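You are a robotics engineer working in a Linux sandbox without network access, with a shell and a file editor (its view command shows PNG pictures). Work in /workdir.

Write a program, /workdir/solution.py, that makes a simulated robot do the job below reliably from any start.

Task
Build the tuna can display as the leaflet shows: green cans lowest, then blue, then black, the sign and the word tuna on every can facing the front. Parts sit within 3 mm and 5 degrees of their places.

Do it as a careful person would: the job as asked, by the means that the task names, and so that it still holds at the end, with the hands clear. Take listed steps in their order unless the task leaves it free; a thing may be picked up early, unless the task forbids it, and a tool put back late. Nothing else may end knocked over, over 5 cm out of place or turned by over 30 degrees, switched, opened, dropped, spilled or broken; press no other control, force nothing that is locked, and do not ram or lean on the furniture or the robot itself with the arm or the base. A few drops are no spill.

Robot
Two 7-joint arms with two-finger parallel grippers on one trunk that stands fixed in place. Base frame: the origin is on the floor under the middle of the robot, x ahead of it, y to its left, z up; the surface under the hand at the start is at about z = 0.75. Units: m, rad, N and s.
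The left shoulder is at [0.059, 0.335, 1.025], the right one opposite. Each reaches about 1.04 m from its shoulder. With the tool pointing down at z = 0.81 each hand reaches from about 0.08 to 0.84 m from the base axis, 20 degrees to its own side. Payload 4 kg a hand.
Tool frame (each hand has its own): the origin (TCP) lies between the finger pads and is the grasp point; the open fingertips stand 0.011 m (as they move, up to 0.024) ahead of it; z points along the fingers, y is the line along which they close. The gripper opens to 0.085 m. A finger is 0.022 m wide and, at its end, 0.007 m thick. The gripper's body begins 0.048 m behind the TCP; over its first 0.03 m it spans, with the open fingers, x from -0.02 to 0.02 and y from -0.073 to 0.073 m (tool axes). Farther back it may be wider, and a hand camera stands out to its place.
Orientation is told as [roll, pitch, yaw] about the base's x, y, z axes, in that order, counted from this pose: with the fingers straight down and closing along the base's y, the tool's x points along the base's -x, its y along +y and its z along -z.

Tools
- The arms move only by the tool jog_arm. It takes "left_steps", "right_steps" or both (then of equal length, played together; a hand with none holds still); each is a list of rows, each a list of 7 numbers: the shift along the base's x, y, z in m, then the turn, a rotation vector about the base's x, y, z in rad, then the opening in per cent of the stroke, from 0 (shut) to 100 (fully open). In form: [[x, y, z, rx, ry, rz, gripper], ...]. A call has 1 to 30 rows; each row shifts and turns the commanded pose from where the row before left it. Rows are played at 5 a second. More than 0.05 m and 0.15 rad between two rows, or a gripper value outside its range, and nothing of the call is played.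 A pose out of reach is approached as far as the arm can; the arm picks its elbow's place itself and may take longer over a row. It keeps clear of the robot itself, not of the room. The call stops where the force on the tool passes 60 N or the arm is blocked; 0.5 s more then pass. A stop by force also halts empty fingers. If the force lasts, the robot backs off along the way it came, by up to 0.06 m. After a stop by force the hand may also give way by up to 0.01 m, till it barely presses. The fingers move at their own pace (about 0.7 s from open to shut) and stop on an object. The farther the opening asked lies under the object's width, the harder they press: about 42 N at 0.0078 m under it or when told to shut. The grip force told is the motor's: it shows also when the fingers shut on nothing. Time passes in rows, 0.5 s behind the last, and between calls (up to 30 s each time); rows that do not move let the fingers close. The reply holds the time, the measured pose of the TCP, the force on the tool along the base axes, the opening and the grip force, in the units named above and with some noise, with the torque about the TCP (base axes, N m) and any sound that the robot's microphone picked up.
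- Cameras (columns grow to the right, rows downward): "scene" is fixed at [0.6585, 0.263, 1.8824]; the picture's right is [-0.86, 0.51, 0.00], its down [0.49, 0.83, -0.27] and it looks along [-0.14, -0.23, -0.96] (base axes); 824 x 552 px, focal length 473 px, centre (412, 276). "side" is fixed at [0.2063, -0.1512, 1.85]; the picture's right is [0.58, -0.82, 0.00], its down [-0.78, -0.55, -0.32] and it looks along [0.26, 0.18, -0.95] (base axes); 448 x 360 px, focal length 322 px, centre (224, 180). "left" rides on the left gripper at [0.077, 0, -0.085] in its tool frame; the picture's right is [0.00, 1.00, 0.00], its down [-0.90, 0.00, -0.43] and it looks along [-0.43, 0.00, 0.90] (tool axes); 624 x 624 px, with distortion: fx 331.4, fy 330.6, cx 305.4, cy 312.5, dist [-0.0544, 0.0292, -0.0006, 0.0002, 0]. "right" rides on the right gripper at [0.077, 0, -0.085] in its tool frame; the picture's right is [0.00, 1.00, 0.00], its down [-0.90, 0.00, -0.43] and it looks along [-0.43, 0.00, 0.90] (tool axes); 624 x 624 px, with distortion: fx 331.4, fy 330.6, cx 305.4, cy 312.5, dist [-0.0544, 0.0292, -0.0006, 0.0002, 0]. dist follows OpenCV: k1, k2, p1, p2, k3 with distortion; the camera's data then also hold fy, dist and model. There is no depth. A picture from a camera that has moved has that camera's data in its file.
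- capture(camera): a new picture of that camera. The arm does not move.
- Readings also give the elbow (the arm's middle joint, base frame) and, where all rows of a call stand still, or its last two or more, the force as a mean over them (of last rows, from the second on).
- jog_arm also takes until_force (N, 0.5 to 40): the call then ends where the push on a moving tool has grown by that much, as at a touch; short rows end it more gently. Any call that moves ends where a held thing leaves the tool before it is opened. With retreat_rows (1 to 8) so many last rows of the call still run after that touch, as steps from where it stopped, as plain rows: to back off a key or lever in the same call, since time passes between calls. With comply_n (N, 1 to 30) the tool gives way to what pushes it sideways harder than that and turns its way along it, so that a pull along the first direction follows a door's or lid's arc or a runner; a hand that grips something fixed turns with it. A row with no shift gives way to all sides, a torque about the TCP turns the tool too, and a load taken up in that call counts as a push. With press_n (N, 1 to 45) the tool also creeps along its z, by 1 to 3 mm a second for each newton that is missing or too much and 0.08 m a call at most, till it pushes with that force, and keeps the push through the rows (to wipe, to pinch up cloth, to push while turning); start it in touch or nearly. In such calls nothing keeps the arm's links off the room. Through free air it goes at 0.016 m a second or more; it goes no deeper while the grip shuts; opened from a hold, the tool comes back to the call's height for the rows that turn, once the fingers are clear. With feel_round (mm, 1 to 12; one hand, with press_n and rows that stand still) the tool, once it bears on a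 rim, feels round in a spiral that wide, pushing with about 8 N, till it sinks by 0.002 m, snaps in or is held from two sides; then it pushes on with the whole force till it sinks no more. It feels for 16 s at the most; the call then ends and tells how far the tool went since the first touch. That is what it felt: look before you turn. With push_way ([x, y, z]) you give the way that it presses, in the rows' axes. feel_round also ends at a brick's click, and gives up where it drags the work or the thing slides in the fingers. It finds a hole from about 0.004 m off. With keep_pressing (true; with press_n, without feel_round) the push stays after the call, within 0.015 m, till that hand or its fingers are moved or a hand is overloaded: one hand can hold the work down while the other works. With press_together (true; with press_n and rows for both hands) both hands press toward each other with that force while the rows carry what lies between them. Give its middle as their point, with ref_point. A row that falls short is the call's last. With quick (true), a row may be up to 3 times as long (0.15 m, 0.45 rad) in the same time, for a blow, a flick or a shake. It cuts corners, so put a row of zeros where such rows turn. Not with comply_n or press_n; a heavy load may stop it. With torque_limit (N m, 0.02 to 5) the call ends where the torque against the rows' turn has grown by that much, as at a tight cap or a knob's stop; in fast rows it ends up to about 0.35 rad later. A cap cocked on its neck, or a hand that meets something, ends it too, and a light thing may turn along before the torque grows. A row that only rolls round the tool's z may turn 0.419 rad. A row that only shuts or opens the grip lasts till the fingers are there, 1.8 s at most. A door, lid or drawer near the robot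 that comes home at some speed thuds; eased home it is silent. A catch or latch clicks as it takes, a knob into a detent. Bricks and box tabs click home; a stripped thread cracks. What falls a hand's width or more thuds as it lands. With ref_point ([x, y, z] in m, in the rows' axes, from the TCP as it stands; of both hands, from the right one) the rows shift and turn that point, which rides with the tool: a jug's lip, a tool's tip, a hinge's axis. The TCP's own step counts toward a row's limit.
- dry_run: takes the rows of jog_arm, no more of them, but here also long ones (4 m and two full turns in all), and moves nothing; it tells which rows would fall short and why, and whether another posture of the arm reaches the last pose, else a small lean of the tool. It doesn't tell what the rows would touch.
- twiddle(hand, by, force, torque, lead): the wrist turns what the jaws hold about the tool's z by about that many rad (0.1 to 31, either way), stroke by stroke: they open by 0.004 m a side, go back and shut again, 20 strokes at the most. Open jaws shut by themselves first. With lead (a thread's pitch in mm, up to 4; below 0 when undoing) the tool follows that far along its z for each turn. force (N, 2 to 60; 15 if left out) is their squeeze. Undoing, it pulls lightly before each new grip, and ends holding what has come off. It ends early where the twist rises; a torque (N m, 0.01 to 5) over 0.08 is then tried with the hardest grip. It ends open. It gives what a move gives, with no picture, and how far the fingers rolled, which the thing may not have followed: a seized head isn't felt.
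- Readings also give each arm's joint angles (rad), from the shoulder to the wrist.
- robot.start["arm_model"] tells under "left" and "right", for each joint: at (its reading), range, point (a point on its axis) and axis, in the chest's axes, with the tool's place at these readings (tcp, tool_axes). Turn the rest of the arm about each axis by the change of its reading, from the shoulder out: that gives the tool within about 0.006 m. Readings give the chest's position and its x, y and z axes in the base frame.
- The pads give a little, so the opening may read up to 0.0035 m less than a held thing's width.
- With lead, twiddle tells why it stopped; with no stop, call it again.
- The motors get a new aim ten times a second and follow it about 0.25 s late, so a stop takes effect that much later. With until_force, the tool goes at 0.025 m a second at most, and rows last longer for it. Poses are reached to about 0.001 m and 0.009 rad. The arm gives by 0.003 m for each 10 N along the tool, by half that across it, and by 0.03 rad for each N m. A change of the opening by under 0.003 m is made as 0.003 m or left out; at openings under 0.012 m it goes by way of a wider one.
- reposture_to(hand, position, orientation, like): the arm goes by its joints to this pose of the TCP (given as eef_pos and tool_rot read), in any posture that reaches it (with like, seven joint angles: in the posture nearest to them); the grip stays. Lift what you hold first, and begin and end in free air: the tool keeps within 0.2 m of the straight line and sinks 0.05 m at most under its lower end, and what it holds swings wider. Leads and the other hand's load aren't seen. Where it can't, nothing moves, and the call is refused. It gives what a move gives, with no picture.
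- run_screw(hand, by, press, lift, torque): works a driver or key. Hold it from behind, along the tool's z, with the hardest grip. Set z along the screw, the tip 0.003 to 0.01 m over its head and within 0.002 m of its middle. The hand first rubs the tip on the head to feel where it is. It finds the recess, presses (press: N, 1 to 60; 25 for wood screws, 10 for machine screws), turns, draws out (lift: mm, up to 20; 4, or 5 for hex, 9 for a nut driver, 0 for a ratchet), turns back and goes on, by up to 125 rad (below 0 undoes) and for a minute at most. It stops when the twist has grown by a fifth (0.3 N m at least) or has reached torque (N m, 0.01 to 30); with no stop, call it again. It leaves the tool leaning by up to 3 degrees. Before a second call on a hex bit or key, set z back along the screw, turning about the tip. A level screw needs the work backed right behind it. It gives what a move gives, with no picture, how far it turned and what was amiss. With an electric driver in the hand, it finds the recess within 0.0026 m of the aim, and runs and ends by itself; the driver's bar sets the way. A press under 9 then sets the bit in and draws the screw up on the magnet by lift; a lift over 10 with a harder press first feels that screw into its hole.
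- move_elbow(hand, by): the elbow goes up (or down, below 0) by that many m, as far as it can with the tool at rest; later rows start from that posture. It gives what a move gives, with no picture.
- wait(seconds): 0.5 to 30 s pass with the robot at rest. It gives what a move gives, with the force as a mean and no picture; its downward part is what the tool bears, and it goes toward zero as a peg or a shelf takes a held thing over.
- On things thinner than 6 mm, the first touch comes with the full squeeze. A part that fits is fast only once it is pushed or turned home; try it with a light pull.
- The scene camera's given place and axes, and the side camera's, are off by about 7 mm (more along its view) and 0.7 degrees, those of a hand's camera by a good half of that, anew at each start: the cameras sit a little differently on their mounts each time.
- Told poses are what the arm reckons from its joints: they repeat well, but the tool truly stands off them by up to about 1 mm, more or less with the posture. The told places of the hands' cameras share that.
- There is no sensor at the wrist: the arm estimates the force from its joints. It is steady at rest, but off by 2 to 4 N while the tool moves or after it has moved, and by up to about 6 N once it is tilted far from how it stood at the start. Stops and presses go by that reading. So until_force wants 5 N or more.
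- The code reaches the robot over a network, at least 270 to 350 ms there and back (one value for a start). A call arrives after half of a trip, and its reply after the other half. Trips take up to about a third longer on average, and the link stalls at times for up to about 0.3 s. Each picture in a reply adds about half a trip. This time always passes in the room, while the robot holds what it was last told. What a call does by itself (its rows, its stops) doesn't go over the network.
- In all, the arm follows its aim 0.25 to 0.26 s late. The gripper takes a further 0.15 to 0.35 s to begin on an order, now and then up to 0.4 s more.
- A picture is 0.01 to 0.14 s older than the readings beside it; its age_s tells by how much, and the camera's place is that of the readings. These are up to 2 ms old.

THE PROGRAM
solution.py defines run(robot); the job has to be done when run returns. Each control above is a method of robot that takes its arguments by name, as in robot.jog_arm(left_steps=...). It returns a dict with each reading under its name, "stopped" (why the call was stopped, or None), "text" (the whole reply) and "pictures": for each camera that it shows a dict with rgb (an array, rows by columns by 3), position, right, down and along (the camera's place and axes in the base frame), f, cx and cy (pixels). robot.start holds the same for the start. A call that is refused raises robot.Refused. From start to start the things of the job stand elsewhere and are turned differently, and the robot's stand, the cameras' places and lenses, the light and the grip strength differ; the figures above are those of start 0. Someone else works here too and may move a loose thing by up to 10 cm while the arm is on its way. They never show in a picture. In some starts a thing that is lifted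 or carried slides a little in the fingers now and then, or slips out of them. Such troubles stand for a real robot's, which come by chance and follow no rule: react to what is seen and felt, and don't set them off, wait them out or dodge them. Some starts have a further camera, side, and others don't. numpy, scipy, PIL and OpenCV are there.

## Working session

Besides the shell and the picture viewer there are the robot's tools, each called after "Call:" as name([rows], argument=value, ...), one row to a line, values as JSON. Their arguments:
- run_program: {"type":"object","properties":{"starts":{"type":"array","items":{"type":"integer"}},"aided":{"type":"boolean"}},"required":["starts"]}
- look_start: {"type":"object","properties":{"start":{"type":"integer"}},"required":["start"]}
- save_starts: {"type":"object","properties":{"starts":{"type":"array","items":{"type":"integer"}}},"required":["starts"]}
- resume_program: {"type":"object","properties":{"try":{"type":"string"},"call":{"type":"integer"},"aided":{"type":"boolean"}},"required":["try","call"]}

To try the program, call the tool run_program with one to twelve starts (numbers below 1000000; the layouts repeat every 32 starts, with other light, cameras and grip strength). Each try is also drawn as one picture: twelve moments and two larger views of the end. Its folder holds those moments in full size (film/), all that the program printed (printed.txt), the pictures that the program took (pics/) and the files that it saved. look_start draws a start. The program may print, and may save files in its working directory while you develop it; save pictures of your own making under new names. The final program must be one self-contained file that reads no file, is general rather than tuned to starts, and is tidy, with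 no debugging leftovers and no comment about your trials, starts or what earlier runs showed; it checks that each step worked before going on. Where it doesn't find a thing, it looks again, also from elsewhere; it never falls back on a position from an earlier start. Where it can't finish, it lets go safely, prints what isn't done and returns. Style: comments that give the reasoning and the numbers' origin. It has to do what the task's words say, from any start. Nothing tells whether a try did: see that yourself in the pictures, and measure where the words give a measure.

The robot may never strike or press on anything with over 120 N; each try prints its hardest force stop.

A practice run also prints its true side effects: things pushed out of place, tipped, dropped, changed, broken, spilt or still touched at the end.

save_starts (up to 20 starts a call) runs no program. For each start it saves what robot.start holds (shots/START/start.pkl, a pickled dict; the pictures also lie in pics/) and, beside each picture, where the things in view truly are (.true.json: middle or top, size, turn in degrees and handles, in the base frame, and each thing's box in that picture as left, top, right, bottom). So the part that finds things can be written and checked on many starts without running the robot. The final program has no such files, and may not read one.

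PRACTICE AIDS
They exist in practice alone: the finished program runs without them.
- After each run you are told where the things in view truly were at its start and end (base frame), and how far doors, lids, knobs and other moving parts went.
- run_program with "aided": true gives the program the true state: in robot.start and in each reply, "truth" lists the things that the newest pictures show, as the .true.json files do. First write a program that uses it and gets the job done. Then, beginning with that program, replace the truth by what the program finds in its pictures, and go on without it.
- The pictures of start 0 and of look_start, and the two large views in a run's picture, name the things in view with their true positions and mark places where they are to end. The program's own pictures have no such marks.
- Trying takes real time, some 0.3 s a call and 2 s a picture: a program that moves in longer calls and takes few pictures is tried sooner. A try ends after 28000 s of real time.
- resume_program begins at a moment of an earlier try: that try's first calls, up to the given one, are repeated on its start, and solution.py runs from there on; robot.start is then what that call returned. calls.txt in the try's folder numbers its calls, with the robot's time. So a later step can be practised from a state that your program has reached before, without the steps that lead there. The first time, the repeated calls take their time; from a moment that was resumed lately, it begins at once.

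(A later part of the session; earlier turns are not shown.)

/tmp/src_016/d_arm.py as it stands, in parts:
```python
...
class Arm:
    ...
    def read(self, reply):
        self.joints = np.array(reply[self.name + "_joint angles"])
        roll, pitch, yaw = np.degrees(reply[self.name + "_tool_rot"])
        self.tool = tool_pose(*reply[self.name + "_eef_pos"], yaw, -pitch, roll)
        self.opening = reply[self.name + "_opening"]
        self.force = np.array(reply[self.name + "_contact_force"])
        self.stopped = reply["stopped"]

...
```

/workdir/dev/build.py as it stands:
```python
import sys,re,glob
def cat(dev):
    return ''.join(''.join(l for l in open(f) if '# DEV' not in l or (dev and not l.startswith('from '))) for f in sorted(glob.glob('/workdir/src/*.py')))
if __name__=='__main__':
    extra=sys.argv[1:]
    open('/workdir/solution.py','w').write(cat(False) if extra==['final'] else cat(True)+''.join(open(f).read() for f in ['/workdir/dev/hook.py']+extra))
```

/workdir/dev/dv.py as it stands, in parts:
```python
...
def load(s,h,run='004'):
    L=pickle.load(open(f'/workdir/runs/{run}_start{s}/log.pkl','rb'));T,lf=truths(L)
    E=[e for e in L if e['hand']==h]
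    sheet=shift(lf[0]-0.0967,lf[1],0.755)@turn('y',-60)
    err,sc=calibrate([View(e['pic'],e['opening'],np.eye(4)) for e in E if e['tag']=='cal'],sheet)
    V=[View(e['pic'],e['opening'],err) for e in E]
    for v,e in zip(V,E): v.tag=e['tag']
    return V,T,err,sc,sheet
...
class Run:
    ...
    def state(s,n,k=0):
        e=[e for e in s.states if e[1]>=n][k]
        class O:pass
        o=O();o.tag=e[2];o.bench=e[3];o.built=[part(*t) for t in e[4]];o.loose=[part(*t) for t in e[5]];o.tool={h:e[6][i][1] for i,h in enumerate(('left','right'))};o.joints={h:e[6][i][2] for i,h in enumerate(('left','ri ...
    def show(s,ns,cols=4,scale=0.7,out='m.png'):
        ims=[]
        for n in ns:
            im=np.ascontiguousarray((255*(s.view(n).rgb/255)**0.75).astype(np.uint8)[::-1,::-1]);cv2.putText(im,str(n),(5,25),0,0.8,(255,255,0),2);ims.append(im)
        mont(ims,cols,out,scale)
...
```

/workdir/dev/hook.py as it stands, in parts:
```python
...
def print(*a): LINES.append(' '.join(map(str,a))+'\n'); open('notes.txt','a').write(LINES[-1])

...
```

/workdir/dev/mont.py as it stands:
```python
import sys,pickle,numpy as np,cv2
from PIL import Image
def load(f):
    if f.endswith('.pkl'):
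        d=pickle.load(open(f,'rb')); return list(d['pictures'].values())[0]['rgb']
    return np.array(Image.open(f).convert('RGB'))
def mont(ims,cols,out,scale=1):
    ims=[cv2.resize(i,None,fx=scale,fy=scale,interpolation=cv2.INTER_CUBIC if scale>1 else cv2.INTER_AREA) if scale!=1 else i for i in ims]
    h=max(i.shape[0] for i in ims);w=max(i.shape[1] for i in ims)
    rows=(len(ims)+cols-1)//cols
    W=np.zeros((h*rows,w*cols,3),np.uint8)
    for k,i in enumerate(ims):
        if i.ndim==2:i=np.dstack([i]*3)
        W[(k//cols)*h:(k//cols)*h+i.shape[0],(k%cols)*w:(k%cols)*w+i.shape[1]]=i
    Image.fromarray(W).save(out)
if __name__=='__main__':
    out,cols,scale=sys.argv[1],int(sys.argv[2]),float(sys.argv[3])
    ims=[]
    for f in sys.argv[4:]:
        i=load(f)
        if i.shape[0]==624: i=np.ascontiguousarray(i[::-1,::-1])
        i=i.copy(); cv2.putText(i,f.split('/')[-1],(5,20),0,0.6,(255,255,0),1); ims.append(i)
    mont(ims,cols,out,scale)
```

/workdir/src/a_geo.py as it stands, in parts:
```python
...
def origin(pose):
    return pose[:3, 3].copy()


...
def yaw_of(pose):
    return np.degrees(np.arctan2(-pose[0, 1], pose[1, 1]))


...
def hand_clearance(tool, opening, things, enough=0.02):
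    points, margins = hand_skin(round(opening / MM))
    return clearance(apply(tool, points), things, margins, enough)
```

```bash
cd /workdir && python3 - <<'E'
import pickle,re,numpy as np
L=pickle.load(open('runs/023_start68/log.pkl','rb'))
P={l[1]:l for l in L if l[0]=='pic'}
lines=open('runs/023_start68/notes.txt').read().split('\n')
for l in lines:
    m=re.match(r'(\d+)/(\d+) t\d+ (seat|down|PLAN)',l)
    if m and 360<int(m[1])<640:
        s=l[:90]
        if m[3]=='seat':
            tr=P[int(m[2])][5]
            sh=[t for t in tr if t['name']=='long shelf'][0]
            cs=[t for t in tr if 'spring' in t['name'] and t['centre'][2]>.8]
            s+=f" shelf {sh['centre']} {sh['yaw']} cans "+str([(np.round((np.array(c['centre'])-sh['centre'])*1000,1).tolist()) for c in cs])
        print(s)
E
ls runs/023_start68/pics | sed -n 100,104p
```

```text
365/363 t765 PLAN blue can right long shelf -0.00 18.00 53.00
385/384 t800 down True [0.9 0.0 0.7] [0.2 0.5 4.5]
387/387 t801 seat [0.3 -0.1 3.6][-0.3 -0.1 0.2] shelf [0.599, -0.05, 0.807] -88.0 cans [[-17.0, 0.0, 24.0]]
394/393 t814 down True [-1.0 0.7 2.8] [-0.2 1.2 5.3]
396/396 t815 seat [0.2 0.9 4.5][-0.0 0.2 -0.3] shelf [0.6, -0.05, 0.807] -88.0 cans [[-17.0, 0.0, 25.0]]
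406/405 t831 down True [0.7 -0.6 -0.1] [-0.5 0.4 5.2]
408/408 t832 seat [-0.2 0.5 4.0][0.0 0.1 -0.3] shelf [0.599, -0.05, 0.807] -88.0 cans [[-19.0, 0.0, 24.0]]
415/414 t845 down True [1.3 -0.5 2.3] [0.5 0.3 5.2]
417/417 t846 seat [0.5 -0.0 4.4][0.0 -0.2 -0.0] shelf [0.599, -0.05, 0.807] -88.0 cans [[-18.0, 1.0, 25.0]]
424/423 t859 down True [-0.5 -0.2 0.0] [-0.1 -0.4 5.0]
426/426 t860 seat [0.1 -0.1 4.0][0.0 0.1 -0.0] shelf [0.599, -0.05, 0.807] -88.0 cans [[-18.0, -1.0, 25.0]]
433/432 t872 down False [-0.9 -0.4 7.7] [0.4 0.2 5.0]
435/435 t874 seat [1.0 0.3 4.2][0.1 -0.9 -0.1] shelf [0.599, -0.05, 0.808] -88.0 cans [[-15.0, 0.0, 24.0]]
442/441 t886 down True [0.0 0.4 3.1] [0.1 0.6 5.1]
444/444 t887 seat [0.3 0.7 4.4][0.1 0.1 0.1] shelf [0.599, -0.05, 0.807] -88.0 cans [[-20.0, 0.0, 25.0]]
507/505 t1020 PLAN blue can right long shelf -30.00 18.00 53.00
533/532 t1065 down False [-0.1 -0.3 4.4] [-0.0 0.4 1.0]
535/535 t1066 seat [-0.1 0.3 0.3][0.0 -0.1 0.0] shelf [0.599, -0.05, 0.807] -88.0 cans [[-18.0, 0.0, 21.0]]
540/535 t1076 PLAN blue can right long shelf 60.00 18.00 53.00
560/559 t1115 down False [1.3 0.5 3.9] [-0.4 0.1 1.7]
562/562 t1116 seat [-0.0 0.2 0.7][0.1 -0.0 0.1] shelf [0.599, -0.05, 0.807] -88.0 cans [[-19.0, -1.0, 21.0], [-16.0, -61.0, 21.0]]
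569/562 t1134 PLAN blue can right long shelf -60.00 18.00 53.00
590/589 t1175 down False [0.2 0.3 3.2] [0.4 0.1 1.2]
592/592 t1176 seat [0.4 0.1 0.6][0.1 0.1 -0.0] shelf [0.599, -0.05, 0.807] -88.0 cans [[-20.0, 60.0, 21.0], [-19.0, -1.0, 21.0], [-16.0, -61.0, 21.0]]
613/611 t1226 PLAN short shelf right post -0.00 28.00 46.00
229_left.png
233_left.json
233_left.png
236_left.json
236_left.png
```

```bash
cd /workdir && cat dev/dv.py | head -50; grep -n "def hand_clearance" -B48 -A14 src/a_geo.py; ls runs/023_start68/pics | grep -E "^(38[0-9]|53[0-9])" ; ls runs/023_start68/film
```

```text
import sys; sys.path.insert(0,'/workdir/src')
import pickle,time
from c_find import *
from mont import mont
np.set_printoptions(precision=2,suppress=True,linewidth=200)
NAMES={'display base':'base','display post':'post','small sweet corn can':'green can','small spring water can':'blue can','small hot pepper can':'black can','long shelf':'long shelf','short shelf':'short shelf','display sign':'sign'}
def true_thing(t):
    k=NAMES[t['name']];P=shift(*t['centre'][:2],t['foot_top_z'][0])@turn('z',t['yaw']+90)
    if k=='base':P=P@shift(0.034)
    if 'shelf' in k:P=P@shift(0.035)
    if k=='post':P=shift(*t['centre'])@turn('z',t['yaw']+90)@turn('y',t['tilt'])
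    return part(k,P)
def truths(E):
    o={}
    for e in E:
        for t in e['truth']: o[t['name'],tuple(t['centre'])]=t
    lf=[t for t in o.values() if t['name']=='leaflet']
    return [true_thing(t) for t in o.values() if t['name'] in NAMES],lf[0]['centre'] if lf else None
def overlay(view,things,others=(),scale=4,pad=12,gamma=0.7,size=None,draw=True):
    U=[]
    for t in things:
        p,_=t.shape.edges(apply(inv(t.pose),view.eye));p=apply(t.pose,p);p=p[view.sees(p,[o for o in others if o is not t])];U.append(view.project(p))
    U=np.concatenate(U)
    if not len(U): return np.zeros((10,10,3),np.uint8)
    lo=np.maximum(U.min(0)-pad,0).astype(int);hi=np.minimum(U.max(0)+pad,624).astype(int)
    if size: scale=size/max(hi-lo)
    im=(255*(view.rgb[lo[1]:hi[1],lo[0]:hi[0]]/255)**gamma).astype(np.uint8)
    im=cv2.resize(im,None,fx=scale,fy=scale,interpolation=cv2.INTER_CUBIC)
    if draw:
        for u in U: cv2.circle(im,tuple(np.rint(((u-lo+0.5)*scale-0.5)*16).astype(int)),16,(255,0,0),-1,cv2.LINE_AA,4)
    return np.ascontiguousarray(im[::-1,::-1])
def load(s,h,run='004'):
    L=pickle.load(open(f'/workdir/runs/{run}_start{s}/log.pkl','rb'));T,lf=truths(L)
    E=[e for e in L if e['hand']==h]
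    sheet=shift(lf[0]-0.0967,lf[1],0.755)@turn('y',-60)
    err,sc=calibrate([View(e['pic'],e['opening'],np.eye(4)) for e in E if e['tag']=='cal'],sheet)
    V=[View(e['pic'],e['opening'],err) for e in E]
    for v,e in zip(V,E): v.tag=e['tag']
    return V,T,err,sc,sheet
SETS=[(s,h) for s in(1,4,10,13) for h in('left','right') if (s,h)!=(10,'right')]
import os
def quick(s,h):
    L=pickle.load(open(f'/workdir/runs/004_start{s}/log.pkl','rb'));T,lf=truths(L)
    err,sc=pickle.load(open('/workdir/dev/cal.pkl','rb'))[s,h]
    V=[]
    for e in L:
        if e['hand']==h: v=View(e['pic'],e['opening'],err);v.tag=e['tag'];v.T=truths([e])[0];V.append(v)
    return V,T,lf
from PIL import Image
import glob
367-WALLS = Boxes((0, 500, -1000, 2000, -750, 2000), (-2000, 500, -1000, -603, -750, 2000))
368-
369-
370-# ---------------------------------------------------------------------------- the hand
371-
372-def tip_ahead(opening):
373-    """How far the fingertips stand ahead of the TCP. They swing on links 57 mm long, which
374-    gives the 11 mm (open) to 24 mm (shut) of the gripper's description."""
375-    return np.sqrt(0.0572 ** 2 - (opening / 2 - 0.005) ** 2) - 0.0322
376-
377-
378-@functools.lru_cache(maxsize=None)
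379-def hand_pieces(opening_mm):
380-    """The hand in its tool frame, in mm, as measured in pictures from the other hand."""
381-    pad, tip = opening_mm / 2, tip_ahead(opening_mm * MM) / MM
382-
383-    def link(y0, z0, y1, z1, half_width):
384-        pose = shift(0, y0 * MM, z0 * MM) @ turn("x", np.degrees(np.arctan2(z1 - z0, y1 - y0)))
385-        return Boxes((-half_width, half_width, 0, np.hypot(y1 - y0, z1 - z0), -6, 6)), pose
386-
387-    finger = [(Boxes((-11, 11, pad, pad + 7, tip - 38, tip),
388-                     (-9, 9, pad + 7, pad + 12, tip - 42, tip - 5),
389-                     (-14, 14, pad + 5, pad + 28, tip - 53, tip - 40)), np.eye(4)),
390-              link(pad + 9, tip - 40, 13, -75, 20),
391-              link(pad + 24, tip - 41, 59, tip - 98, 14)]
392-    pieces = [(shape, turn("z", side) @ pose) for side in (0, 180) for shape, pose in finger]
393-    body = Boxes((-16, 16, -22, 22, -60, -47),       # palm
394-                 (-18, 18, -55, 55, -100, -60),
395-                 (-56, -30, -18, 18, -118, -80),     # box opposite the camera
396-                 (35, 72, -46, 46, -166, -134))      # housing at the wrist
397-    pieces += [(body, np.eye(4)), (Cylinder(39, -240, -98), np.eye(4)),
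398-               (Cylinder(52, -355, -240), np.eye(4))]
399-    return [Thing("hand", shape, pose) for shape, pose in pieces]
400-
401-
402-# The hand camera in the tool frame, as described; its case is a 26 mm cube behind the lens.
403-CAMERA_MOUNT = shift(0.0767, 0, -0.0843) @ turn("z", 90) @ turn("x", -25.5)
404-CAMERA_CASE = Thing("hand", Boxes((-13, 13, -13, 13, -27, 0)), CAMERA_MOUNT)
405-FULL_OPENING = 0.085
406-
407-
408-@functools.lru_cache(maxsize=None)
409-def hand_skin(opening_mm):
410-    """Points on the hand, and a margin for each: 1 mm at the fingertips, 15 mm at the wrist."""
411-    points = np.concatenate([piece.skin for piece in hand_pieces(opening_mm) + [CAMERA_CASE]])
412-    return points, MM + 0.04 * (tip_ahead(opening_mm * MM) - points[:, 2])
413-
414-
415:def hand_clearance(tool, opening, things, enough=0.02):
416-    points, margins = hand_skin(round(opening / MM))
417-    return clearance(apply(tool, points), things, margins, enough)
418-
419-
383_left.json
383_left.png
388_left.json
388_left.png
532_right.json
532_right.png
537_right.json
537_right.png
00_0s.png
01_41s.png
02_79s.png
03_187s.png
04_273s.png
05_387s.png
06_532s.png
07_739s.png
08_964s.png
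09_1196s.png
10_1399s.png
11_1591s.png
```

```bash
cd /workdir && sed -n 50,80p dev/dv.py; ls runs/023_start68/pics | grep png | tr '\n' ' ' | cut -c1-2500; sed -n 385,389p runs/023_start68/calls.txt
```

```text
import glob
class Run:
    def __init__(s,name):
        s.dir=glob.glob(f'/workdir/runs/{name}*')[0] if not os.path.isdir(f'/workdir/runs/{name}') else f'/workdir/runs/{name}';s.log=pickle.load(open(s.dir+'/log.pkl','rb'))
        s.pics={e[1]:e for e in s.log if e[0]=='pic'};s.states=[e for e in s.log if e[0]=='state']
        s.files=dict(zip(s.pics,sorted((f for f in glob.glob(s.dir+'/pics/*.png') if '/000_' not in f),key=lambda f:int(f.split('/')[-1].split('_')[0]))))
        s.err={h:s.states[-1][6][i][0] for i,h in enumerate(('left','right'))}
    def view(s,n):
        _,_,h,p,op,tr=s.pics[n];p=dict(p,rgb=np.array(Image.open(s.files[n]).convert('RGB')))
        v=View(p,op,s.err[h]);v.T=truths([{'truth':tr}])[0] if tr else [];v.truth=tr;v.name=h;return v
    def state(s,n,k=0):
        e=[e for e in s.states if e[1]>=n][k]
        class O:pass
        o=O();o.tag=e[2];o.bench=e[3];o.built=[part(*t) for t in e[4]];o.loose=[part(*t) for t in e[5]];o.tool={h:e[6][i][1] for i,h in enumerate(('left','right'))};o.joints={h:e[6][i][2] for i,h in enumerate(('left','right'))};o.found=[part(*t) for t in e[7] if t[0] in SHAPES];o.leaflet=Thing('leaflet',LEAFLET,o.bench@SHEET);return o
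    def show(s,ns,cols=4,scale=0.7,out='m.png'):
        ims=[]
        for n in ns:
            im=np.ascontiguousarray((255*(s.view(n).rgb/255)**0.75).astype(np.uint8)[::-1,::-1]);cv2.putText(im,str(n),(5,25),0,0.8,(255,255,0),2);ims.append(im)
        mont(ims,cols,out,scale)
def picks(prefix,kinds=CANS):
    """(name, call, views, fitted thing, others, true centre) for each pick"""
    for d in sorted(glob.glob(f'/workdir/runs/{prefix}*')):
        R=Run(d.split('/')[-1])
        for e in R.states:
            if e[2]=='pick' and e[7][0][0] in kinds:
                V=[R.view(n) for n in [n for n in R.pics if n<=e[1]][-3:]];t=part(*e[7][0]);st=R.state(e[1])
                oth=[o for o in st.loose+st.built if distance(o.pose,t.pose)>0.01]
                c=min((np.array(u['centre']) for u in V[-1].truth),key=lambda c:np.linalg.norm(c-t.middle))
                yield d.split('start')[-1]+V[0].name[0],e[1],V,t,oth,c
000_left.png 000_right.png 000_scene.png 000_side.png 005_left.png 007_right.png 012_left.png 017_left.png 021_left.png 026_left.png 031_left.png 036_left.png 044_right.png 048_right.png 053_right.png 058_right.png 063_right.png 068_right.png 076_left.png 080_left.png 085_left.png 090_left.png 098_right.png 102_right.png 106_right.png 111_right.png 119_right.png 122_right.png 125_right.png 129_right.png 136_right.png 139_right.png 143_right.png 148_right.png 160_right.png 165_right.png 170_right.png 177_left.png 181_left.png 184_left.png 190_left.png 194_left.png 197_left.png 207_left.png 210_left.png 213_left.png 220_left.png 223_left.png 226_left.png 229_left.png 233_left.png 236_left.png 247_left.png 250_left.png 253_left.png 260_left.png 263_left.png 266_left.png 270_left.png 279_left.png 283_left.png 286_left.png 292_left.png 295_left.png 299_left.png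 308_right.png 313_right.png 318_right.png 326_left.png 329_left.png 332_left.png 335_left.png 343_left.png 354_left.png 358_left.png 361_left.png 364_left.png 369_left.png 373_left.png 377_left.png 383_left.png 388_left.png 398_right.png 402_right.png 407_right.png 413_right.png 416_right.png 420_right.png 426_right.png 429_right.png 432_right.png 435_right.png 438_right.png 441_right.png 444_right.png 448_right.png 451_right.png 454_right.png 457_right.png 460_right.png 463_right.png 466_right.png 469_right.png 472_right.png 475_right.png 479_right.png 482_right.png 485_right.png 488_right.png 491_right.png 494_right.png 511_right.png 515_right.png 520_right.png 524_right.png 528_right.png 532_right.png 537_right.png 545_right.png 549_right.png 554_right.png 561_right.png 564_right.png 567_right.png 573_right.png 576_right.png 579_right.png 582_right.png 585_right.png 595_right.png 598_right.png 601_right.png 607_right.png 610_right.png 613_right.png 625_right.png 628_right.png 631_right.png 638_right.png 641_right.png 644_right.png 655_right.png 659_right.png 664_right.png 670_right.png 673_right.png 676_right.png 679_right.png 684_right.png 689_right.png 693_right.png 698_right.png 703_right.png 712_right.png 716_right.png 722_right.png 729_right.png 732_right.png 735_right.png 741_right.png 744_right.png 747_right.png 757_right.png 760_right.png 763_right.png 769_right.png 772_right.png 775_right.png 785_right.png 789_right.png 794_right.png 802_right.png 805_right.png 808_right.png 811_right.png 817_right.png 821_right.png 825_right.png 830_right.png 835_right.png 845_right.png 849_right.png 854_rig
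385 800.0 s jog_arm
386 801.4 s wait
387 801.7 s capture
388 804.4 s jog_arm
389 805.9 s wait
```

```bash
cd /workdir/dev && python3 - <<'E'
from dv import *
R=Run('023_start68')
for n in (387,396,408,417,426,535):
    s=R.state(n);T=s.tool['right']
    print(n,origin(T),yaw_of(T),s.joints['right'],[(t.kind,round(hand_clearance(T,.053,[t],0.1)*1000,1)) for t in s.built if t.kind in('post','long shelf')])
R.show([387,417,535],cols=3,scale=1.0)
E
grep -n "out" mont.py | head -4
```

```text
387 [ 0.58 -0.05  0.84] 2.8866913310003404 [ 0.41  0.72 -0.27  1.59  0.58  0.65  2.17] [('post', np.float64(17.5)), ('long shelf', np.float64(7.5))]
396 [ 0.58 -0.05  0.84] 2.3266792205859135 [ 0.4   0.73 -0.28  1.58  0.58  0.66  2.17] [('post', np.float64(16.6)), ('long shelf', np.float64(8.0))]
408 [ 0.58 -0.05  0.84] 2.3615275136521636 [ 0.4   0.72 -0.29  1.59  0.58  0.66  2.16] [('post', np.float64(18.6)), ('long shelf', np.float64(7.6))]
417 [ 0.58 -0.05  0.84] 2.327224604690151 [ 0.4   0.72 -0.29  1.59  0.59  0.66  2.15] [('post', np.float64(18.6)), ('long shelf', np.float64(8.0))]
426 [ 0.58 -0.05  0.84] 2.3270065564662006 [ 0.39  0.72 -0.29  1.59  0.6   0.66  2.15] [('post', np.float64(18.7)), ('long shelf', np.float64(7.8))]
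535 [ 0.58 -0.05  0.84] -27.652177056121854 [0.67 0.77 0.04 1.46 0.36 0.81 1.78] [('post', np.float64(12.6)), ('long shelf', np.float64(2.6))]
7:def mont(ims,cols,out,scale=1):
15:    Image.fromarray(W).save(out)
17:    out,cols,scale=sys.argv[1],int(sys.argv[2]),float(sys.argv[3])
23:    mont(ims,cols,out,scale)
```

View /workdir/dev/m.png

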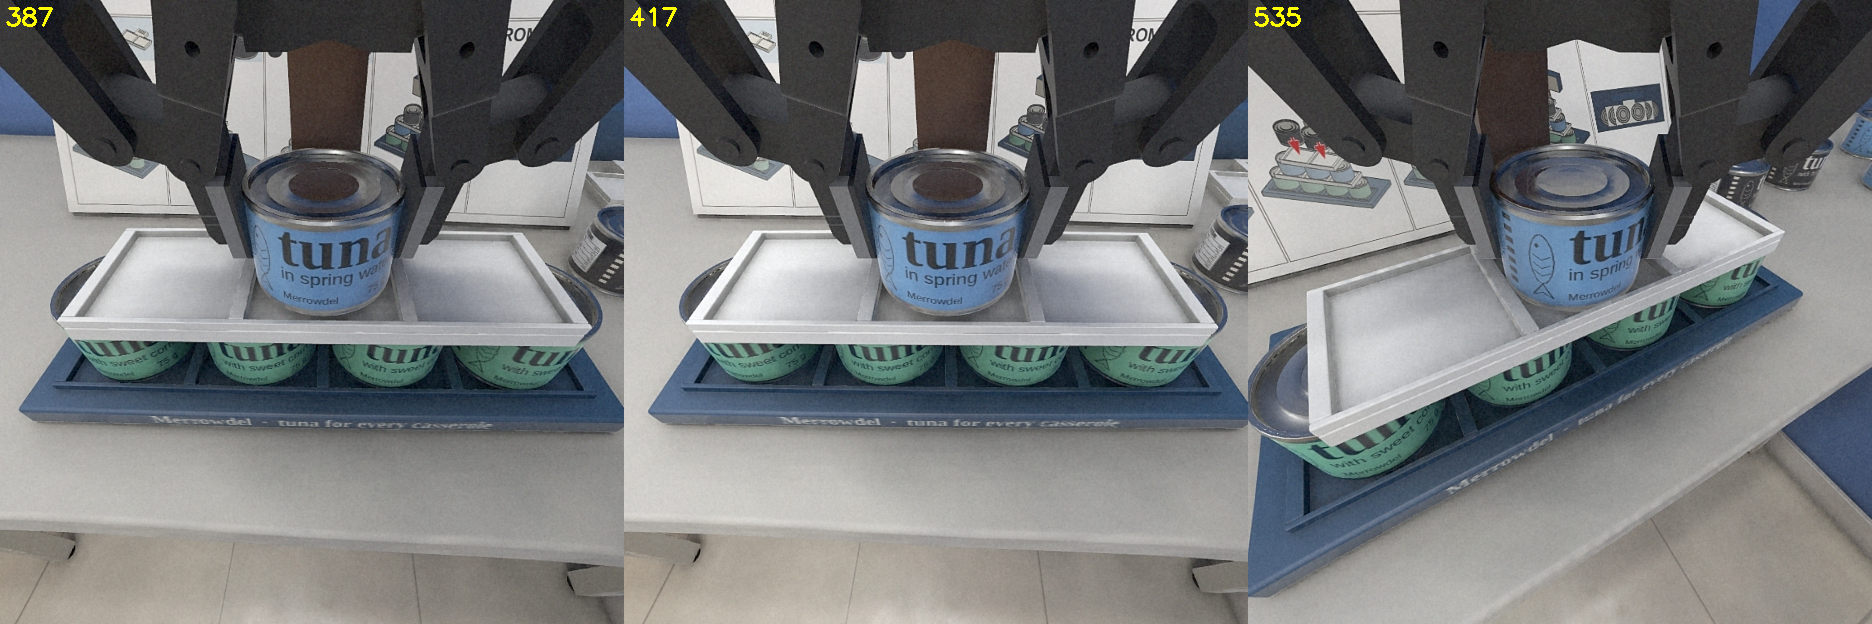

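```bash
cd /workdir && python3 dev/build.py final && wc -l solution.py && awk 'length>118{print FILENAME":"NR": "length}' solution.py | wc -l && grep -n -i -E "DEV|truth|trial|debug|todo|note\(|open\(|pickle|earlier|start [0-9]" solution.py; grep -n "print(" solution.py; python3 - <<'E'
import ast,re
src=open('solution.py').read();T=ast.parse(src)
names=set()
for n in ast.walk(T):
    if isinstance(n,(ast.FunctionDef,ast.ClassDef)): names.add(n.name)
for n in T.body:
    if isinstance(n,ast.Assign):
        for t in ast.walk(n.targets[0]):
            if isinstance(t,ast.Name): names.add(t.id)
    if isinstance(n,(ast.Import,ast.ImportFrom)): names|={a.asname or a.name for a in n.names}
print('unused',[n for n in names if len(re.findall(r'\b'+n+r'\b',src))<2])
for f in ast.walk(T):
    if isinstance(f,ast.FunctionDef):
        st={n.id for n in ast.walk(f) if isinstance(n,ast.Name) and isinstance(n.ctx,ast.Store)}|{a.arg for a in f.args.args}
        ld={n.id for n in ast.walk(f) if isinstance(n,ast.Name) and isinstance(n.ctx,ast.Load)}
        if st-ld-{'_','self'}: print(f.name,st-ld-{'_','self'})
import builtins,symtable
def walk(t):
    for s in t.get_symbols():
        if s.is_global() and s.is_referenced() and s.get_name() not in names and not hasattr(builtins,s.get_name()): print('undefined',t.get_name(),s.get_name())
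    for c in t.get_children(): walk(c)
walk(symtable.symtable(src,'s','exec'))
E
sed -n 108,366p src/a_geo.py
```

```text
2035 solution.py
3
770:def label_print(kind):
799:    edges, model, weight = edges / weight, label_edges(label_print(can.kind)), np.sqrt(weight)
2011:                print(mishap)
2028:        print("The display is built.")
2031:        print("Not done:", reason, "Still to be placed:", ", ".join((KIT - built).elements()))
2035:        print("The hands aren't clear:", reason)
unused []

# ---------------------------------------------------------------------------- shapes

class Boxes:
    """A solid made of boxes (x0, x1, y0, y1, z0, z1), given in mm."""

    def __init__(self, *boxes, spacing=3):
        corners = np.sort(np.array(boxes, float).reshape(-1, 3, 2), axis=2) * MM
        self.low, self.high = corners[..., 0], corners[..., 1]
        self.spacing = spacing * MM
        low, high = self.low.min(axis=0), self.high.max(axis=0)
        self.ball = (low + high) / 2, np.linalg.norm(high - low) / 2

    def distance(self, points):
        beyond = np.maximum(self.low[:, None] - points, points - self.high[:, None])
        outside = np.linalg.norm(np.maximum(beyond, 0), axis=2)
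        return (outside + np.minimum(beyond.max(axis=2), 0)).min(axis=0)

    def hides(self, points, eye, grow):
        """For each point, whether the solid, grown by that much, is in the way to the eye."""
        ray = eye - points + 1e-12
        a = (self.low[:, None] - grow - points) / ray
        b = (self.high[:, None] + grow - points) / ray
        enter, leave = np.minimum(a, b).max(axis=2), np.maximum(a, b).min(axis=2)
        return (np.maximum(enter, 0) < np.minimum(leave, 1)).any(axis=0)

    def skin(self):
        """Points on the surface, closer together than the thinnest part is thick."""
        points = []
        for low, high in zip(self.low, self.high):
            ticks = [np.linspace(a, b, int((b - a) / 0.009) + 2) for a, b in zip(low, high)]
            grid = np.stack(np.meshgrid(*ticks), axis=-1).reshape(-1, 3)
            points.append(grid[((grid == low) | (grid == high)).any(axis=1)])
        return np.concatenate(points)

    def ridges(self):
        """Points on the edges, the edges' directions, and their two faces' normals."""
        rows = []
        for (low, high), along in itertools.product(zip(self.low, self.high), range(3)):
            i, j = (along + 1) % 3, (along + 2) % 3
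            count = int((high[along] - low[along]) / self.spacing)
            for si, sj in itertools.product((-1, 1), repeat=2):
                a, b = si * np.eye(3)[i], sj * np.eye(3)[j]
                for s in np.arange(1, count) / max(count, 1):
                    point = np.where(a + b > 0, high, low)
                    point[along] += s * (high[along] - low[along])
                    rows.append((point, np.eye(3)[along], a, b))
        points, ways, a, b = np.array(rows).transpose(1, 0, 2)
        beyond, by_a, by_b = (self.distance(points + 0.2 * MM * probe) > 0 for probe in (a + b, a - b, b - a))
        convex, concave = beyond & by_a & by_b, ~beyond & (by_a != by_b)
        a[~by_a] *= -1
        b[~by_b] *= -1
        return [values[convex | concave] for values in (points, ways, a, b)]

    def ridges_seen(self, eye):
        points, _, a, b = self.ridges
        seen = ~self.hides(points + 0.05 * MM * (a + b), eye, 0)
        return [values[seen] for values in self.ridges]

    def edges(self, eye):
        """The edge points that the eye sees, and the edges' directions."""
        return self.ridges_seen(eye)[:2]


class Cylinder:
    """A solid round the z axis, given in mm."""

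    def __init__(self, radius, bottom, top):
        self.radius, self.bottom, self.top = radius * MM, bottom * MM, top * MM
        self.ball = np.array([0, 0, bottom + top]) * MM / 2, np.hypot(radius, (top - bottom) / 2) * MM

    def distance(self, points):
        side = np.hypot(points[:, 0], points[:, 1]) - self.radius
        ends = np.maximum(self.bottom - points[:, 2], points[:, 2] - self.top)
        return (np.hypot(np.maximum(side, 0), np.maximum(ends, 0))
                + np.minimum(np.maximum(side, ends), 0))

    def hides(self, points, eye, grow):
        ray = eye - points + 1e-12
        a, b = (ray[:, :2] ** 2).sum(axis=1), (ray * points)[:, :2].sum(axis=1)
        c = (points[:, :2] ** 2).sum(axis=1) - (self.radius + grow) ** 2
        root = np.sqrt(np.maximum(b * b - a * c, 0))
        ends = (np.array([[self.bottom - grow], [self.top + grow]]) - points[:, 2]) / ray[:, 2]
        enter = np.maximum((-b - root) / a, ends.min(axis=0))
        leave = np.minimum((-b + root) / a, ends.max(axis=0))
        return np.maximum(enter, 0) < np.minimum(leave, 1)

    def wall(self, radians, heights):
        radians, heights = np.broadcast_arrays(radians, heights)
        return np.stack([self.radius * np.cos(radians), self.radius * np.sin(radians), heights], -1)

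    def skin(self):
        heights = np.linspace(self.bottom, self.top, int((self.top - self.bottom) / 0.02) + 2)
        return self.wall(np.radians(np.arange(0, 360, 15)), heights[:, None]).reshape(-1, 3)


@dataclass(eq=False)
class Thing:
    kind: str
    shape: object
    pose: np.ndarray

    def at(self, pose):
        return replace(self, pose=pose)

    def flipped(self, axis):
        """The same outline, half a turn round one of its own axes."""
        centre = shift(*self.shape.ball[0])
        return self.at(self.pose @ centre @ turn(axis, 180) @ inv(centre))

    def hides(self, points, eye, grow=1.5 * MM):
        back = inv(self.pose)
        return self.shape.hides(apply(back, points), apply(back, eye), grow)

    @property
    def skin(self):
        return apply(self.pose, self.shape.skin)

    @property
    def middle(self):
        return apply(self.pose, self.shape.ball[0])


def clearance(points, things, margins=0.0, enough=0.06):
    """The smallest gap between the things and the points, each grown by its margin."""
    gap, margins = enough, np.broadcast_to(margins, len(points))
    for thing in things:
        local = (points - thing.pose[:3, 3]) @ thing.pose[:3, :3]
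        centre, radius = thing.shape.ball
        offsets = local - centre
        near = np.einsum("ij,ij->i", offsets, offsets) < (radius + max(gap, 0) + margins) ** 2
        if near.any():
            gap = min(gap, (thing.shape.distance(local[near]) - margins[near]).min())
    return gap


# ---------------------------------------------------------------------------- the kit
# Sizes in mm, measured in calibrated close-up pictures.

PITCH = 60           # from pocket to pocket
POCKET = 54.7        # inner width, for cans of 53
RIM = 4              # height of the pockets' rims
ROW_X = -52.3        # the pockets' middle, from the post
PLATE, SOCKET_TOP, SHELF_FLOOR, CAN_HEIGHT, POST_LENGTH = 14, 44, 7, 38, 164
SIGN_SOCKET = 20     # how far the sign goes down over the post
LABEL = Cylinder(25.65, 2, 34)  # a can's wall lies 1 mm inside its rims


class Can(Cylinder):
    def edges(self, eye):
        """The can's outline, the lid's two rings and the label's ends. The rest of the bare metal
        mirrors the room, so its edges come and go."""
        facing = np.arctan2(eye[1], eye[0])
        half = np.arccos(min(LABEL.radius / np.hypot(eye[0], eye[1]), 1))
        ring = np.radians(np.arange(-177, 180, 6))
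        far, near = ring[abs(ring) > half], ring[abs(ring) < half - 0.15]
        lid_seen, bottom_seen = eye[2] > self.top, eye[2] < self.bottom
        arcs = [(far if lid_seen else near, 25.1, 37.2), (far if bottom_seen else near, 25.1, 0.8),
                (near[::2], 25.65, 35.3), (near[1::2], 25.65, 33.9), (near, 25.65, 2.2)]
        if lid_seen:
            arcs += [(ring[::2], 18.5, 35.7), (ring[::3], 11.5, 35.7)]
        points = [Cylinder(radius, 0, 0).wall(facing + arc, z * MM) for arc, radius, z in arcs]
        ways = [unit(np.cross([0, 0, 1], p)) for p in points]
        for rim, way in zip(points[:2], ways):  # the rims are beads 2 mm thick
            rim += MM * unit(np.cross(way, eye - rim))
        if half > 0.5:
            points += [LABEL.wall(facing + side, np.linspace(4, 32, 11) * MM) for side in (-half, half)]
            ways += [np.tile([0.0, 0.0, 1.0], (22, 1))]
        return np.concatenate(points), np.concatenate(ways)


class Post(Boxes):
    def edges(self, eye):
        """It is so dark that only its outline shows: the edges with nothing of it behind them."""
        points, ways = super().edges(eye)
        outline = ~self.hides(points, 2 * points - eye, -0.05 * MM)
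        return points[outline], ways[outline]


class Ends(Boxes):
    def edges(self, eye):
        """Only those that run across its length."""
        points, ways = super().edges(eye)
        return points[ways[:, 1] == 0], ways[ways[:, 1] == 0]


class Base(Boxes):
    def edges(self, eye):
        """The plate is rounded off by 2 mm, and its foot merges with its shadow: it has a sharp
        edge only where the line of sight grazes its top or a corner."""
        points, ways, a, b = self.ridges_seen(eye)
        on_a, on_b = (((eye - points) * normal).sum(axis=1, keepdims=True) for normal in (a, b))
        plate = (points[:, 2] < (PLATE + 0.1) * MM) & (self.distance(points + [0, 0, MM]) > 0.1 * MM)
        plate |= points[:, 2] < (PLATE - 0.1) * MM
        sharp = ~plate | ((on_a * on_b < 0)[:, 0] & (points[:, 2] > 0))
        inset = 2 * MM * plate[:, None] * (a + b - unit(abs(on_b) * a + abs(on_a) * b))
        return (points - inset)[sharp], ways[sharp]


def pocket_rims(count, floor):
    front, back, top = ROW_X - POCKET / 2, ROW_X + POCKET / 2, floor + RIM
    middles = (np.arange(count) - (count - 1) / 2) * PITCH
    end = middles[-1] + POCKET / 2 + PITCH - POCKET
    boxes = [(front - 2, front, -end, end, floor, top), (back, back + 2, -end, end, floor, top)]
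    return boxes + [(front, back, a, b, floor, top)
                    for a, b in zip([-end, *(middles + POCKET / 2)], [*(middles - POCKET / 2), end])]


def collar(front, side, bottom, top):
    """The four walls round a hole that leaves the post, 12 by 30, a play of 0.6 all round."""
    return [(front, -6.6, -side, side, bottom, top), (6.6, 13, -side, side, bottom, top),
            (-6.6, 6.6, -side, -15.6, bottom, top), (-6.6, 6.6, 15.6, side, bottom, top)]


TAB = collar(ROW_X + POCKET / 2 + 2, 23, 0, SHELF_FLOOR + RIM)  # at the back of a shelf


def shelf(count):
    rims = pocket_rims(count, SHELF_FLOOR)
    front, back, end = rims[0][0], rims[1][1], rims[0][3]
    return Boxes((front, back, -end, end, 0, SHELF_FLOOR), *rims, *TAB)


# The base, the shelves and the sign have their origin on the post's axis, at their foot.
CAN = Can(26.5, 0, CAN_HEIGHT)
SIGN = (-12, 12, -65, 65, 0, 50)
CANS = ("green can", "blue can", "black can")
SHAPES = {
    "base": Base((-92.2, 23.6, -135, 135, 0, PLATE), *pocket_rims(4, PLATE),
                 *collar(-12.5, 23.7, PLATE, SOCKET_TOP)),
    "post": Post((-6, 6, -15, 15, -80, 80), (-4, 4, -13, 13, -82, 82), spacing=2),  # chamfered ends
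    "long shelf": shelf(3),
    "short shelf": shelf(2),
    "sign": Boxes(SIGN),
    **dict.fromkeys(CANS, CAN),
}
# In front of the leaflet, the sign's printed frame shows better than its cream outline.
FRAMED_SIGN = Boxes(SIGN,
                    *((-12.3, -12, y - 0.7, y + 0.7, 2.2, 47.8) for y in (-62, 62)),
                    *((-12.3, -12, -62.7, 62.7, z - 0.7, z + 0.7) for z in (2.9, 47.1)))
KIT = Counter({"base": 1, "post": 1, "green can": 4, "long shelf": 1, "blue can": 3,
               "short shelf": 1, "black can": 2, "sign": 1})


def part(kind, pose):
    return Thing(kind, SHAPES[kind], pose)


# The bench has its origin on its back edge. Walls run along that edge and the right one. The
# leaflet leans back by 30 degrees; SHEET is its face, from the foot, to within 3 cm.
TABLE_Z = 0.75
BENCH = Boxes((-415, 0, -603, 583, -25, 0), spacing=12)
SHEET = shift(-0.196, 0, 0.005) @ turn("y", -60)
SHEET_WIDTH, SHEET_HEIGHT = 0.42, 0.30
LEAFLET_FACE = Boxes((0, 300, -210, 210, -3, 0), spacing=6)
LEAFLET = Boxes((0, 300, -210, 210, -270, 0))  # with the room that its stand takes
```

```bash
cd /workdir && cp solution.py dev/final_v1.py && awk 'length>118{print NR": "length}' solution.py; cat dev/check.py
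```

```text
616: 119
920: 119
1065: 120
"""End truth as last logged (aided runs), or from pasted text on stdin."""
import sys,re,numpy as np
def check(T):
    b=[t for t in T if t[0]=='display base'][0];a=np.radians(b[2]+90);R=np.array([[np.cos(a),np.sin(a)],[-np.sin(a),np.cos(a)]])
    G={'display post':[(34,0,846)],'display sign':[(34,0,933)],'long shelf':[(-1,0,807.5)],'short shelf':[(-1,0,852.5)],
       'small sweet corn can':[(-18,y,783) for y in(-90,-30,30,90)],'small spring water can':[(-18,y,828) for y in(-60,0,60)],'small hot pepper can':[(-18,y,873) for y in(-30,30)]}
    out=[]
    for n,places in G.items():
        for p in places:
            c=[(np.linalg.norm(np.r_[R@(np.array(t[1])-b[1])[:2]*1000,t[1][2]*1000]-p),abs((t[2]-b[2]+(90 if 'post' in n else 180))%(180 if 'post' in n else 360)-(90 if 'post' in n else 180))) for t in T if t[0]==n]
            out.append((*(min(c) if c else (999,999)),n))
    w=max(out);y=max(out,key=lambda o:o[1])
    return f"{'OK ' if w[0]<=3 and y[1]<=5 else 'BAD'} worst {w[0]:.1f} mm ({w[2]}), {y[1]:.0f} deg ({y[2]})"
if __name__=='__main__':
    if len(sys.argv)>1:
        import glob,pickle
        for d in sorted(glob.glob(f'/workdir/runs/{sys.argv[1]}*')):
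            L=[e for e in pickle.load(open(d+'/log.pkl','rb')) if e[0]=='pic'];T={(t['name'],tuple(t['centre']),t['yaw'],t['tilt']) for e in L[-3:] for t in e[5]}
            print(d[-11:],check(list(T)),'tilt',max(t[3] for t in T if t[0]!='leaflet'))
    else:
        for l in sys.stdin:
            T=[(n.strip(),eval(c),float(y)) for n,c,y in re.findall(r'([a-z ]+) middle (\[.*?\]), turned ([-\d.]+)',l)]
            if T: print(l[:3],check(T))
```

Call:
run_program(starts=[16,17,18,19,20])

```text
start 16: the program ran to its end; ended at 1271 s after 666 calls; force stops 0; side effects: none; picture: runs/024_start16/film.png
truly, at the start (base frame, m): display base middle [0.588, 0.009, 0.772], turned -91.0 degrees; display post middle [0.731, -0.396, 0.756], turned -91.0 degrees; small sweet corn can middle [0.513, 0.205, 0.769], turned -75.0 degrees; small sweet corn can middle [0.536, 0.283, 0.769], turned -87.0 degrees; small sweet corn can middle [0.616, 0.22, 0.769], turned -128.0 degrees; small sweet corn can middle [0.63, 0.325, 0.769], turned -82.0 degrees; long shelf middle [0.678, 0.424, 0.755], turned 1.0 degrees; small spring water can middle [0.517, -0.203, 0.769], turned -103.0 degrees; small spring water can middle [0.54, -0.289, 0.769], turned -75.0 degrees; small spring water can middle [0.529, -0.401, 0.769], turned -65.0 degrees; short shelf middle [0.712, -0.516, 0.755], turned 154.0 degrees; small hot pepper can middle [0.613, -0.189, 0.769], turned -69.0 degrees; small hot pepper can middle [0.638, -0.334, 0.769], turned -81.0 degrees; display sign middle [0.725, -0.288, 0.775], turned -75.0 degrees; leaflet middle [0.766, 0.016, 0.883], turned -90.0 degrees
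truly, at the end (base frame, m): display base middle [0.588, 0.009, 0.772], turned -91.0 degrees; display post middle [0.622, 0.009, 0.846], turned 89.0 degrees; small sweet corn can middle [0.57, -0.021, 0.783], turned -90.0 degrees; small sweet corn can middle [0.569, -0.081, 0.783], turned -91.0 degrees; small sweet corn can middle [0.57, 0.04, 0.783], turned -91.0 degrees; small sweet corn can middle [0.572, 0.1, 0.783], turned -90.0 degrees; long shelf middle [0.587, 0.01, 0.807], turned -91.0 degrees; small spring water can middle [0.569, 0.01, 0.828], turned -92.0 degrees; small spring water can middle [0.568, -0.051, 0.828], turned -91.0 degrees; small spring water can middle [0.571, 0.069, 0.828], turned -90.0 degrees; short shelf middle [0.588, 0.01, 0.852], turned -91.0 degrees; small hot pepper can middle [0.569, -0.02, 0.873], turned -90.0 degrees; small hot pepper can middle [0.57, 0.04, 0.873], turned -90.0 degrees; display sign middle [0.622, 0.009, 0.933], turned -91.0 degrees
The short shelf isn't as it was.
The display is built.

start 17: the program ran to its end; ended at 1331 s after 672 calls; force stops 0; side effects: none; picture: runs/024_start17/film.png
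truly, at the start (base frame, m): display base middle [0.576, 0.016, 0.772], turned -96.0 degrees; display post middle [0.669, -0.435, 0.756], turned -106.0 degrees; small sweet corn can middle [0.526, 0.213, 0.769], turned -63.0 degrees; small sweet corn can middle [0.523, 0.316, 0.769], turned -97.0 degrees; small sweet corn can middle [0.616, 0.22, 0.769], turned -128.0 degrees; small sweet corn can middle [0.613, 0.351, 0.769], turned -81.0 degrees; long shelf middle [0.733, 0.413, 0.755], turned 80.0 degrees; small spring water can middle [0.524, -0.187, 0.769], turned -119.0 degrees; small spring water can middle [0.534, -0.293, 0.769], turned -92.0 degrees; small spring water can middle [0.526, -0.41, 0.769], turned -63.0 degrees; short shelf middle [0.732, -0.287, 0.755], turned -92.0 degrees; small hot pepper can middle [0.616, -0.2, 0.769], turned -57.0 degrees; small hot pepper can middle [0.628, -0.337, 0.769], turned -96.0 degrees; display sign middle [0.836, -0.318, 0.775], turned -91.0 degrees; leaflet middle [0.766, 0.01, 0.883], turned -90.0 degrees
truly, at the end (base frame, m): display base middle [0.576, 0.016, 0.772], turned -96.0 degrees; display post middle [0.609, 0.012, 0.846], turned 84.0 degrees; small sweet corn can middle [0.555, -0.012, 0.783], turned -96.0 degrees; small sweet corn can middle [0.548, -0.072, 0.783], turned -97.0 degrees; small sweet corn can middle [0.561, 0.048, 0.783], turned -96.0 degrees; small sweet corn can middle [0.567, 0.107, 0.783], turned -96.0 degrees; long shelf middle [0.576, 0.016, 0.807], turned -96.0 degrees; small spring water can middle [0.557, 0.017, 0.828], turned -96.0 degrees; small spring water can middle [0.552, -0.043, 0.828], turned -95.0 degrees; small spring water can middle [0.563, 0.077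, 0.828], turned -95.0 degrees; short shelf middle [0.575, 0.015, 0.852], turned -96.0 degrees; small hot pepper can middle [0.555, -0.013, 0.873], turned -96.0 degrees; small hot pepper can middle [0.56, 0.048, 0.873], turned -95.0 degrees; display sign middle [0.61, 0.013, 0.933], turned -96.0 degrees
The blue can isn't as it was.
The display is built.

start 18: the program ran to its end; ended at 1390 s after 695 calls; force stops 0; side effects: none; picture: runs/024_start18/film.png
truly, at the start (base frame, m): display base middle [0.635, 0.118, 0.772], turned -90.0 degrees; display post middle [0.777, -0.347, 0.756], turned -70.0 degrees; small sweet corn can middle [0.569, 0.307, 0.769], turned -60.0 degrees; small sweet corn can middle [0.592, 0.437, 0.769], turned -79.0 degrees; small sweet corn can middle [0.665, 0.316, 0.769], turned -136.0 degrees; small sweet corn can middle [0.678, 0.405, 0.769], turned -65.0 degrees; long shelf middle [0.784, 0.51, 0.755], turned 86.0 degrees; small spring water can middle [0.573, -0.085, 0.769], turned -127.0 degrees; small spring water can middle [0.587, -0.191, 0.769], turned -96.0 degrees; small spring water can middle [0.559, -0.295, 0.769], turned -49.0 degrees; short shelf middle [0.784, -0.203, 0.755], turned -92.0 degrees; small hot pepper can middle [0.667, -0.078, 0.769], turned -49.0 degrees; small hot pepper can middle [0.682, -0.237, 0.769], turned -97.0 degrees; display sign middle [0.873, -0.212, 0.775], turned -99.0 degrees
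truly, at the end (base frame, m): display base middle [0.635, 0.118, 0.772], turned -90.0 degrees; display post middle [0.668, 0.118, 0.846], turned 90.0 degrees; small sweet corn can middle [0.617, 0.088, 0.783], turned -91.0 degrees; small sweet corn can middle [0.618, 0.209, 0.783], turned -91.0 degrees; small sweet corn can middle [0.617, 0.149, 0.783], turned -91.0 degrees; small sweet corn can middle [0.616, 0.028, 0.783], turned -91.0 degrees; long shelf middle [0.634, 0.119, 0.807], turned -90.0 degrees; small spring water can middle [0.616, 0.119, 0.828], turned -91.0 degrees; small spring water can middle [0.617, 0.058, 0.828], turned -90.0 degrees; small spring water can middle [0.617, 0.179, 0.828], turned -91.0 degrees; short shelf middle [0.634, 0.118, 0.852], turned -90.0 degrees; small hot pepper can middle [0.617, 0.089, 0.873], turned -89.0 degrees; small hot pepper can middle [0.616, 0.148, 0.873], turned -90.0 degrees; display sign middle [0.668, 0.118, 0.933], turned -91.0 degrees
The display is built.

start 19: the program ran to its end; ended at 1237 s after 627 calls; force stops 0; side effects: none; picture: runs/024_start19/film.png
truly, at the start (base frame, m): display base middle [0.617, -0.075, 0.772], turned -86.0 degrees; display post middle [0.707, -0.507, 0.756], turned -92.0 degrees; small sweet corn can middle [0.569, 0.115, 0.769], turned -67.0 degrees; small sweet corn can middle [0.597, 0.201, 0.769], turned -92.0 degrees; small sweet corn can middle [0.666, 0.12, 0.769], turned -128.0 degrees; small sweet corn can middle [0.679, 0.222, 0.769], turned -70.0 degrees; long shelf middle [0.795, 0.291, 0.755], turned -81.0 degrees; small spring water can middle [0.573, -0.305, 0.769], turned 146.0 degrees; small spring water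 can middle [0.591, -0.394, 0.769], turned -1.0 degrees; small spring water can middle [0.564, -0.481, 0.769], turned -57.0 degrees; short shelf middle [0.774, -0.387, 0.755], turned -82.0 degrees; small hot pepper can middle [0.664, -0.292, 0.769], turned -64.0 degrees; small hot pepper can middle [0.669, -0.409, 0.769], turned -76.0 degrees; display sign middle [0.863, -0.455, 0.775], turned -89.0 degrees
truly, at the end (base frame, m): display base middle [0.617, -0.075, 0.772], turned -86.0 degrees; display post middle [0.651, -0.071, 0.846], turned 95.0 degrees; small sweet corn can middle [0.602, -0.106, 0.783], turned -86.0 degrees; small sweet corn can middle [0.606, -0.166, 0.783], turned -85.0 degrees; small sweet corn can middle [0.598, -0.046, 0.783], turned -85.0 degrees; small sweet corn can middle [0.592, 0.014, 0.783], turned -85.0 degrees; long shelf middle [0.617, -0.075, 0.807], turned -85.0 degrees; small spring water can middle [0.599, -0.076, 0.828], turned -85.0 degrees; small spring water can middle [0.604, -0.136, 0.828], turned -85.0 degrees; small spring water can middle [0.593, -0.016, 0.828], turned -85.0 degrees; short shelf middle [0.617, -0.074, 0.852], turned -86.0 degrees; small hot pepper can middle [0.601, -0.106, 0.873], turned -85.0 degrees; small hot pepper can middle [0.597, -0.046, 0.873], turned -85.0 degrees; display sign middle [0.652, -0.071, 0.933], turned -85.0 degrees; corn wheel middle [0.334, 0.578, 0.767], turned 101.0 degrees; corn wheel middle [0.407, 0.578, 0.767], turned 104.0 degrees
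The display is built.

start 20: the program ran to its end; ended at 1335 s after 655 calls; force stops 0; side effects: none; picture: runs/024_start20/film.png
truly, at the start (base frame, m): display base middle [0.622, 0.007, 0.772], turned -94.0 degrees; display post middle [0.782, -0.451, 0.756], turned -98.0 degrees; small sweet corn can middle [0.555, 0.214, 0.769], turned -65.0 degrees; small sweet corn can middle [0.588, 0.353, 0.769], turned -72.0 degrees; small sweet corn can middle [0.647, 0.21, 0.769], turned -134.0 degrees; small sweet corn can middle [0.682, 0.294, 0.769], turned -80.0 degrees; long shelf middle [0.82, 0.364, 0.755], turned -54.0 degrees; small spring water can middle [0.573, -0.191, 0.769], turned -114.0 degrees; small spring water can middle [0.555, -0.29, 0.769], turned 104.0 degrees; small spring water can middle [0.558, -0.399, 0.769], turned 22.0 degrees; short shelf middle [0.775, -0.301, 0.755], turned -85.0 degrees; small hot pepper can middle [0.666, -0.2, 0.769], turned -57.0 degrees; small hot pepper can middle [0.665, -0.315, 0.769], turned -101.0 degrees; display sign middle [0.876, -0.334, 0.775], turned -94.0 degrees; leaflet middle [0.818, 0.018, 0.883], turned -90.0 degrees
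truly, at the end (base frame, m): display base middle [0.622, 0.007, 0.772], turned -94.0 degrees; display post middle [0.656, 0.005, 0.846], turned 86.0 degrees; small sweet corn can middle [0.607, 0.038, 0.783], turned -94.0 degrees; small sweet corn can middle [0.611, 0.099, 0.783], turned -93.0 degrees; small sweet corn can middle [0.602, -0.021, 0.783], turned -94.0 degrees; small sweet corn can middle [0.597, -0.082, 0.783], turned -94.0 degrees; long shelf middle [0.622, 0.006, 0.807], turned -94.0 degrees; small spring water can middle [0.604, 0.008, 0.828], turned -94.0 degrees; small spring water can middle [0.6, -0.052, 0.828], turned -94.0 degrees; small spring water can middle [0.608, 0.068, 0.828], turned -94.0 degrees; short shelf middle [0.622, 0.008, 0.852], turned -94.0 degrees; small hot pepper can middle [0.601, -0.021, 0.873], turned -94.0 degrees; small hot pepper can middle [0.606, 0.039, 0.873], turned -94.0 degrees; display sign middle [0.656, 0.006, 0.933], turned -94.0 degrees
The display is built.
```

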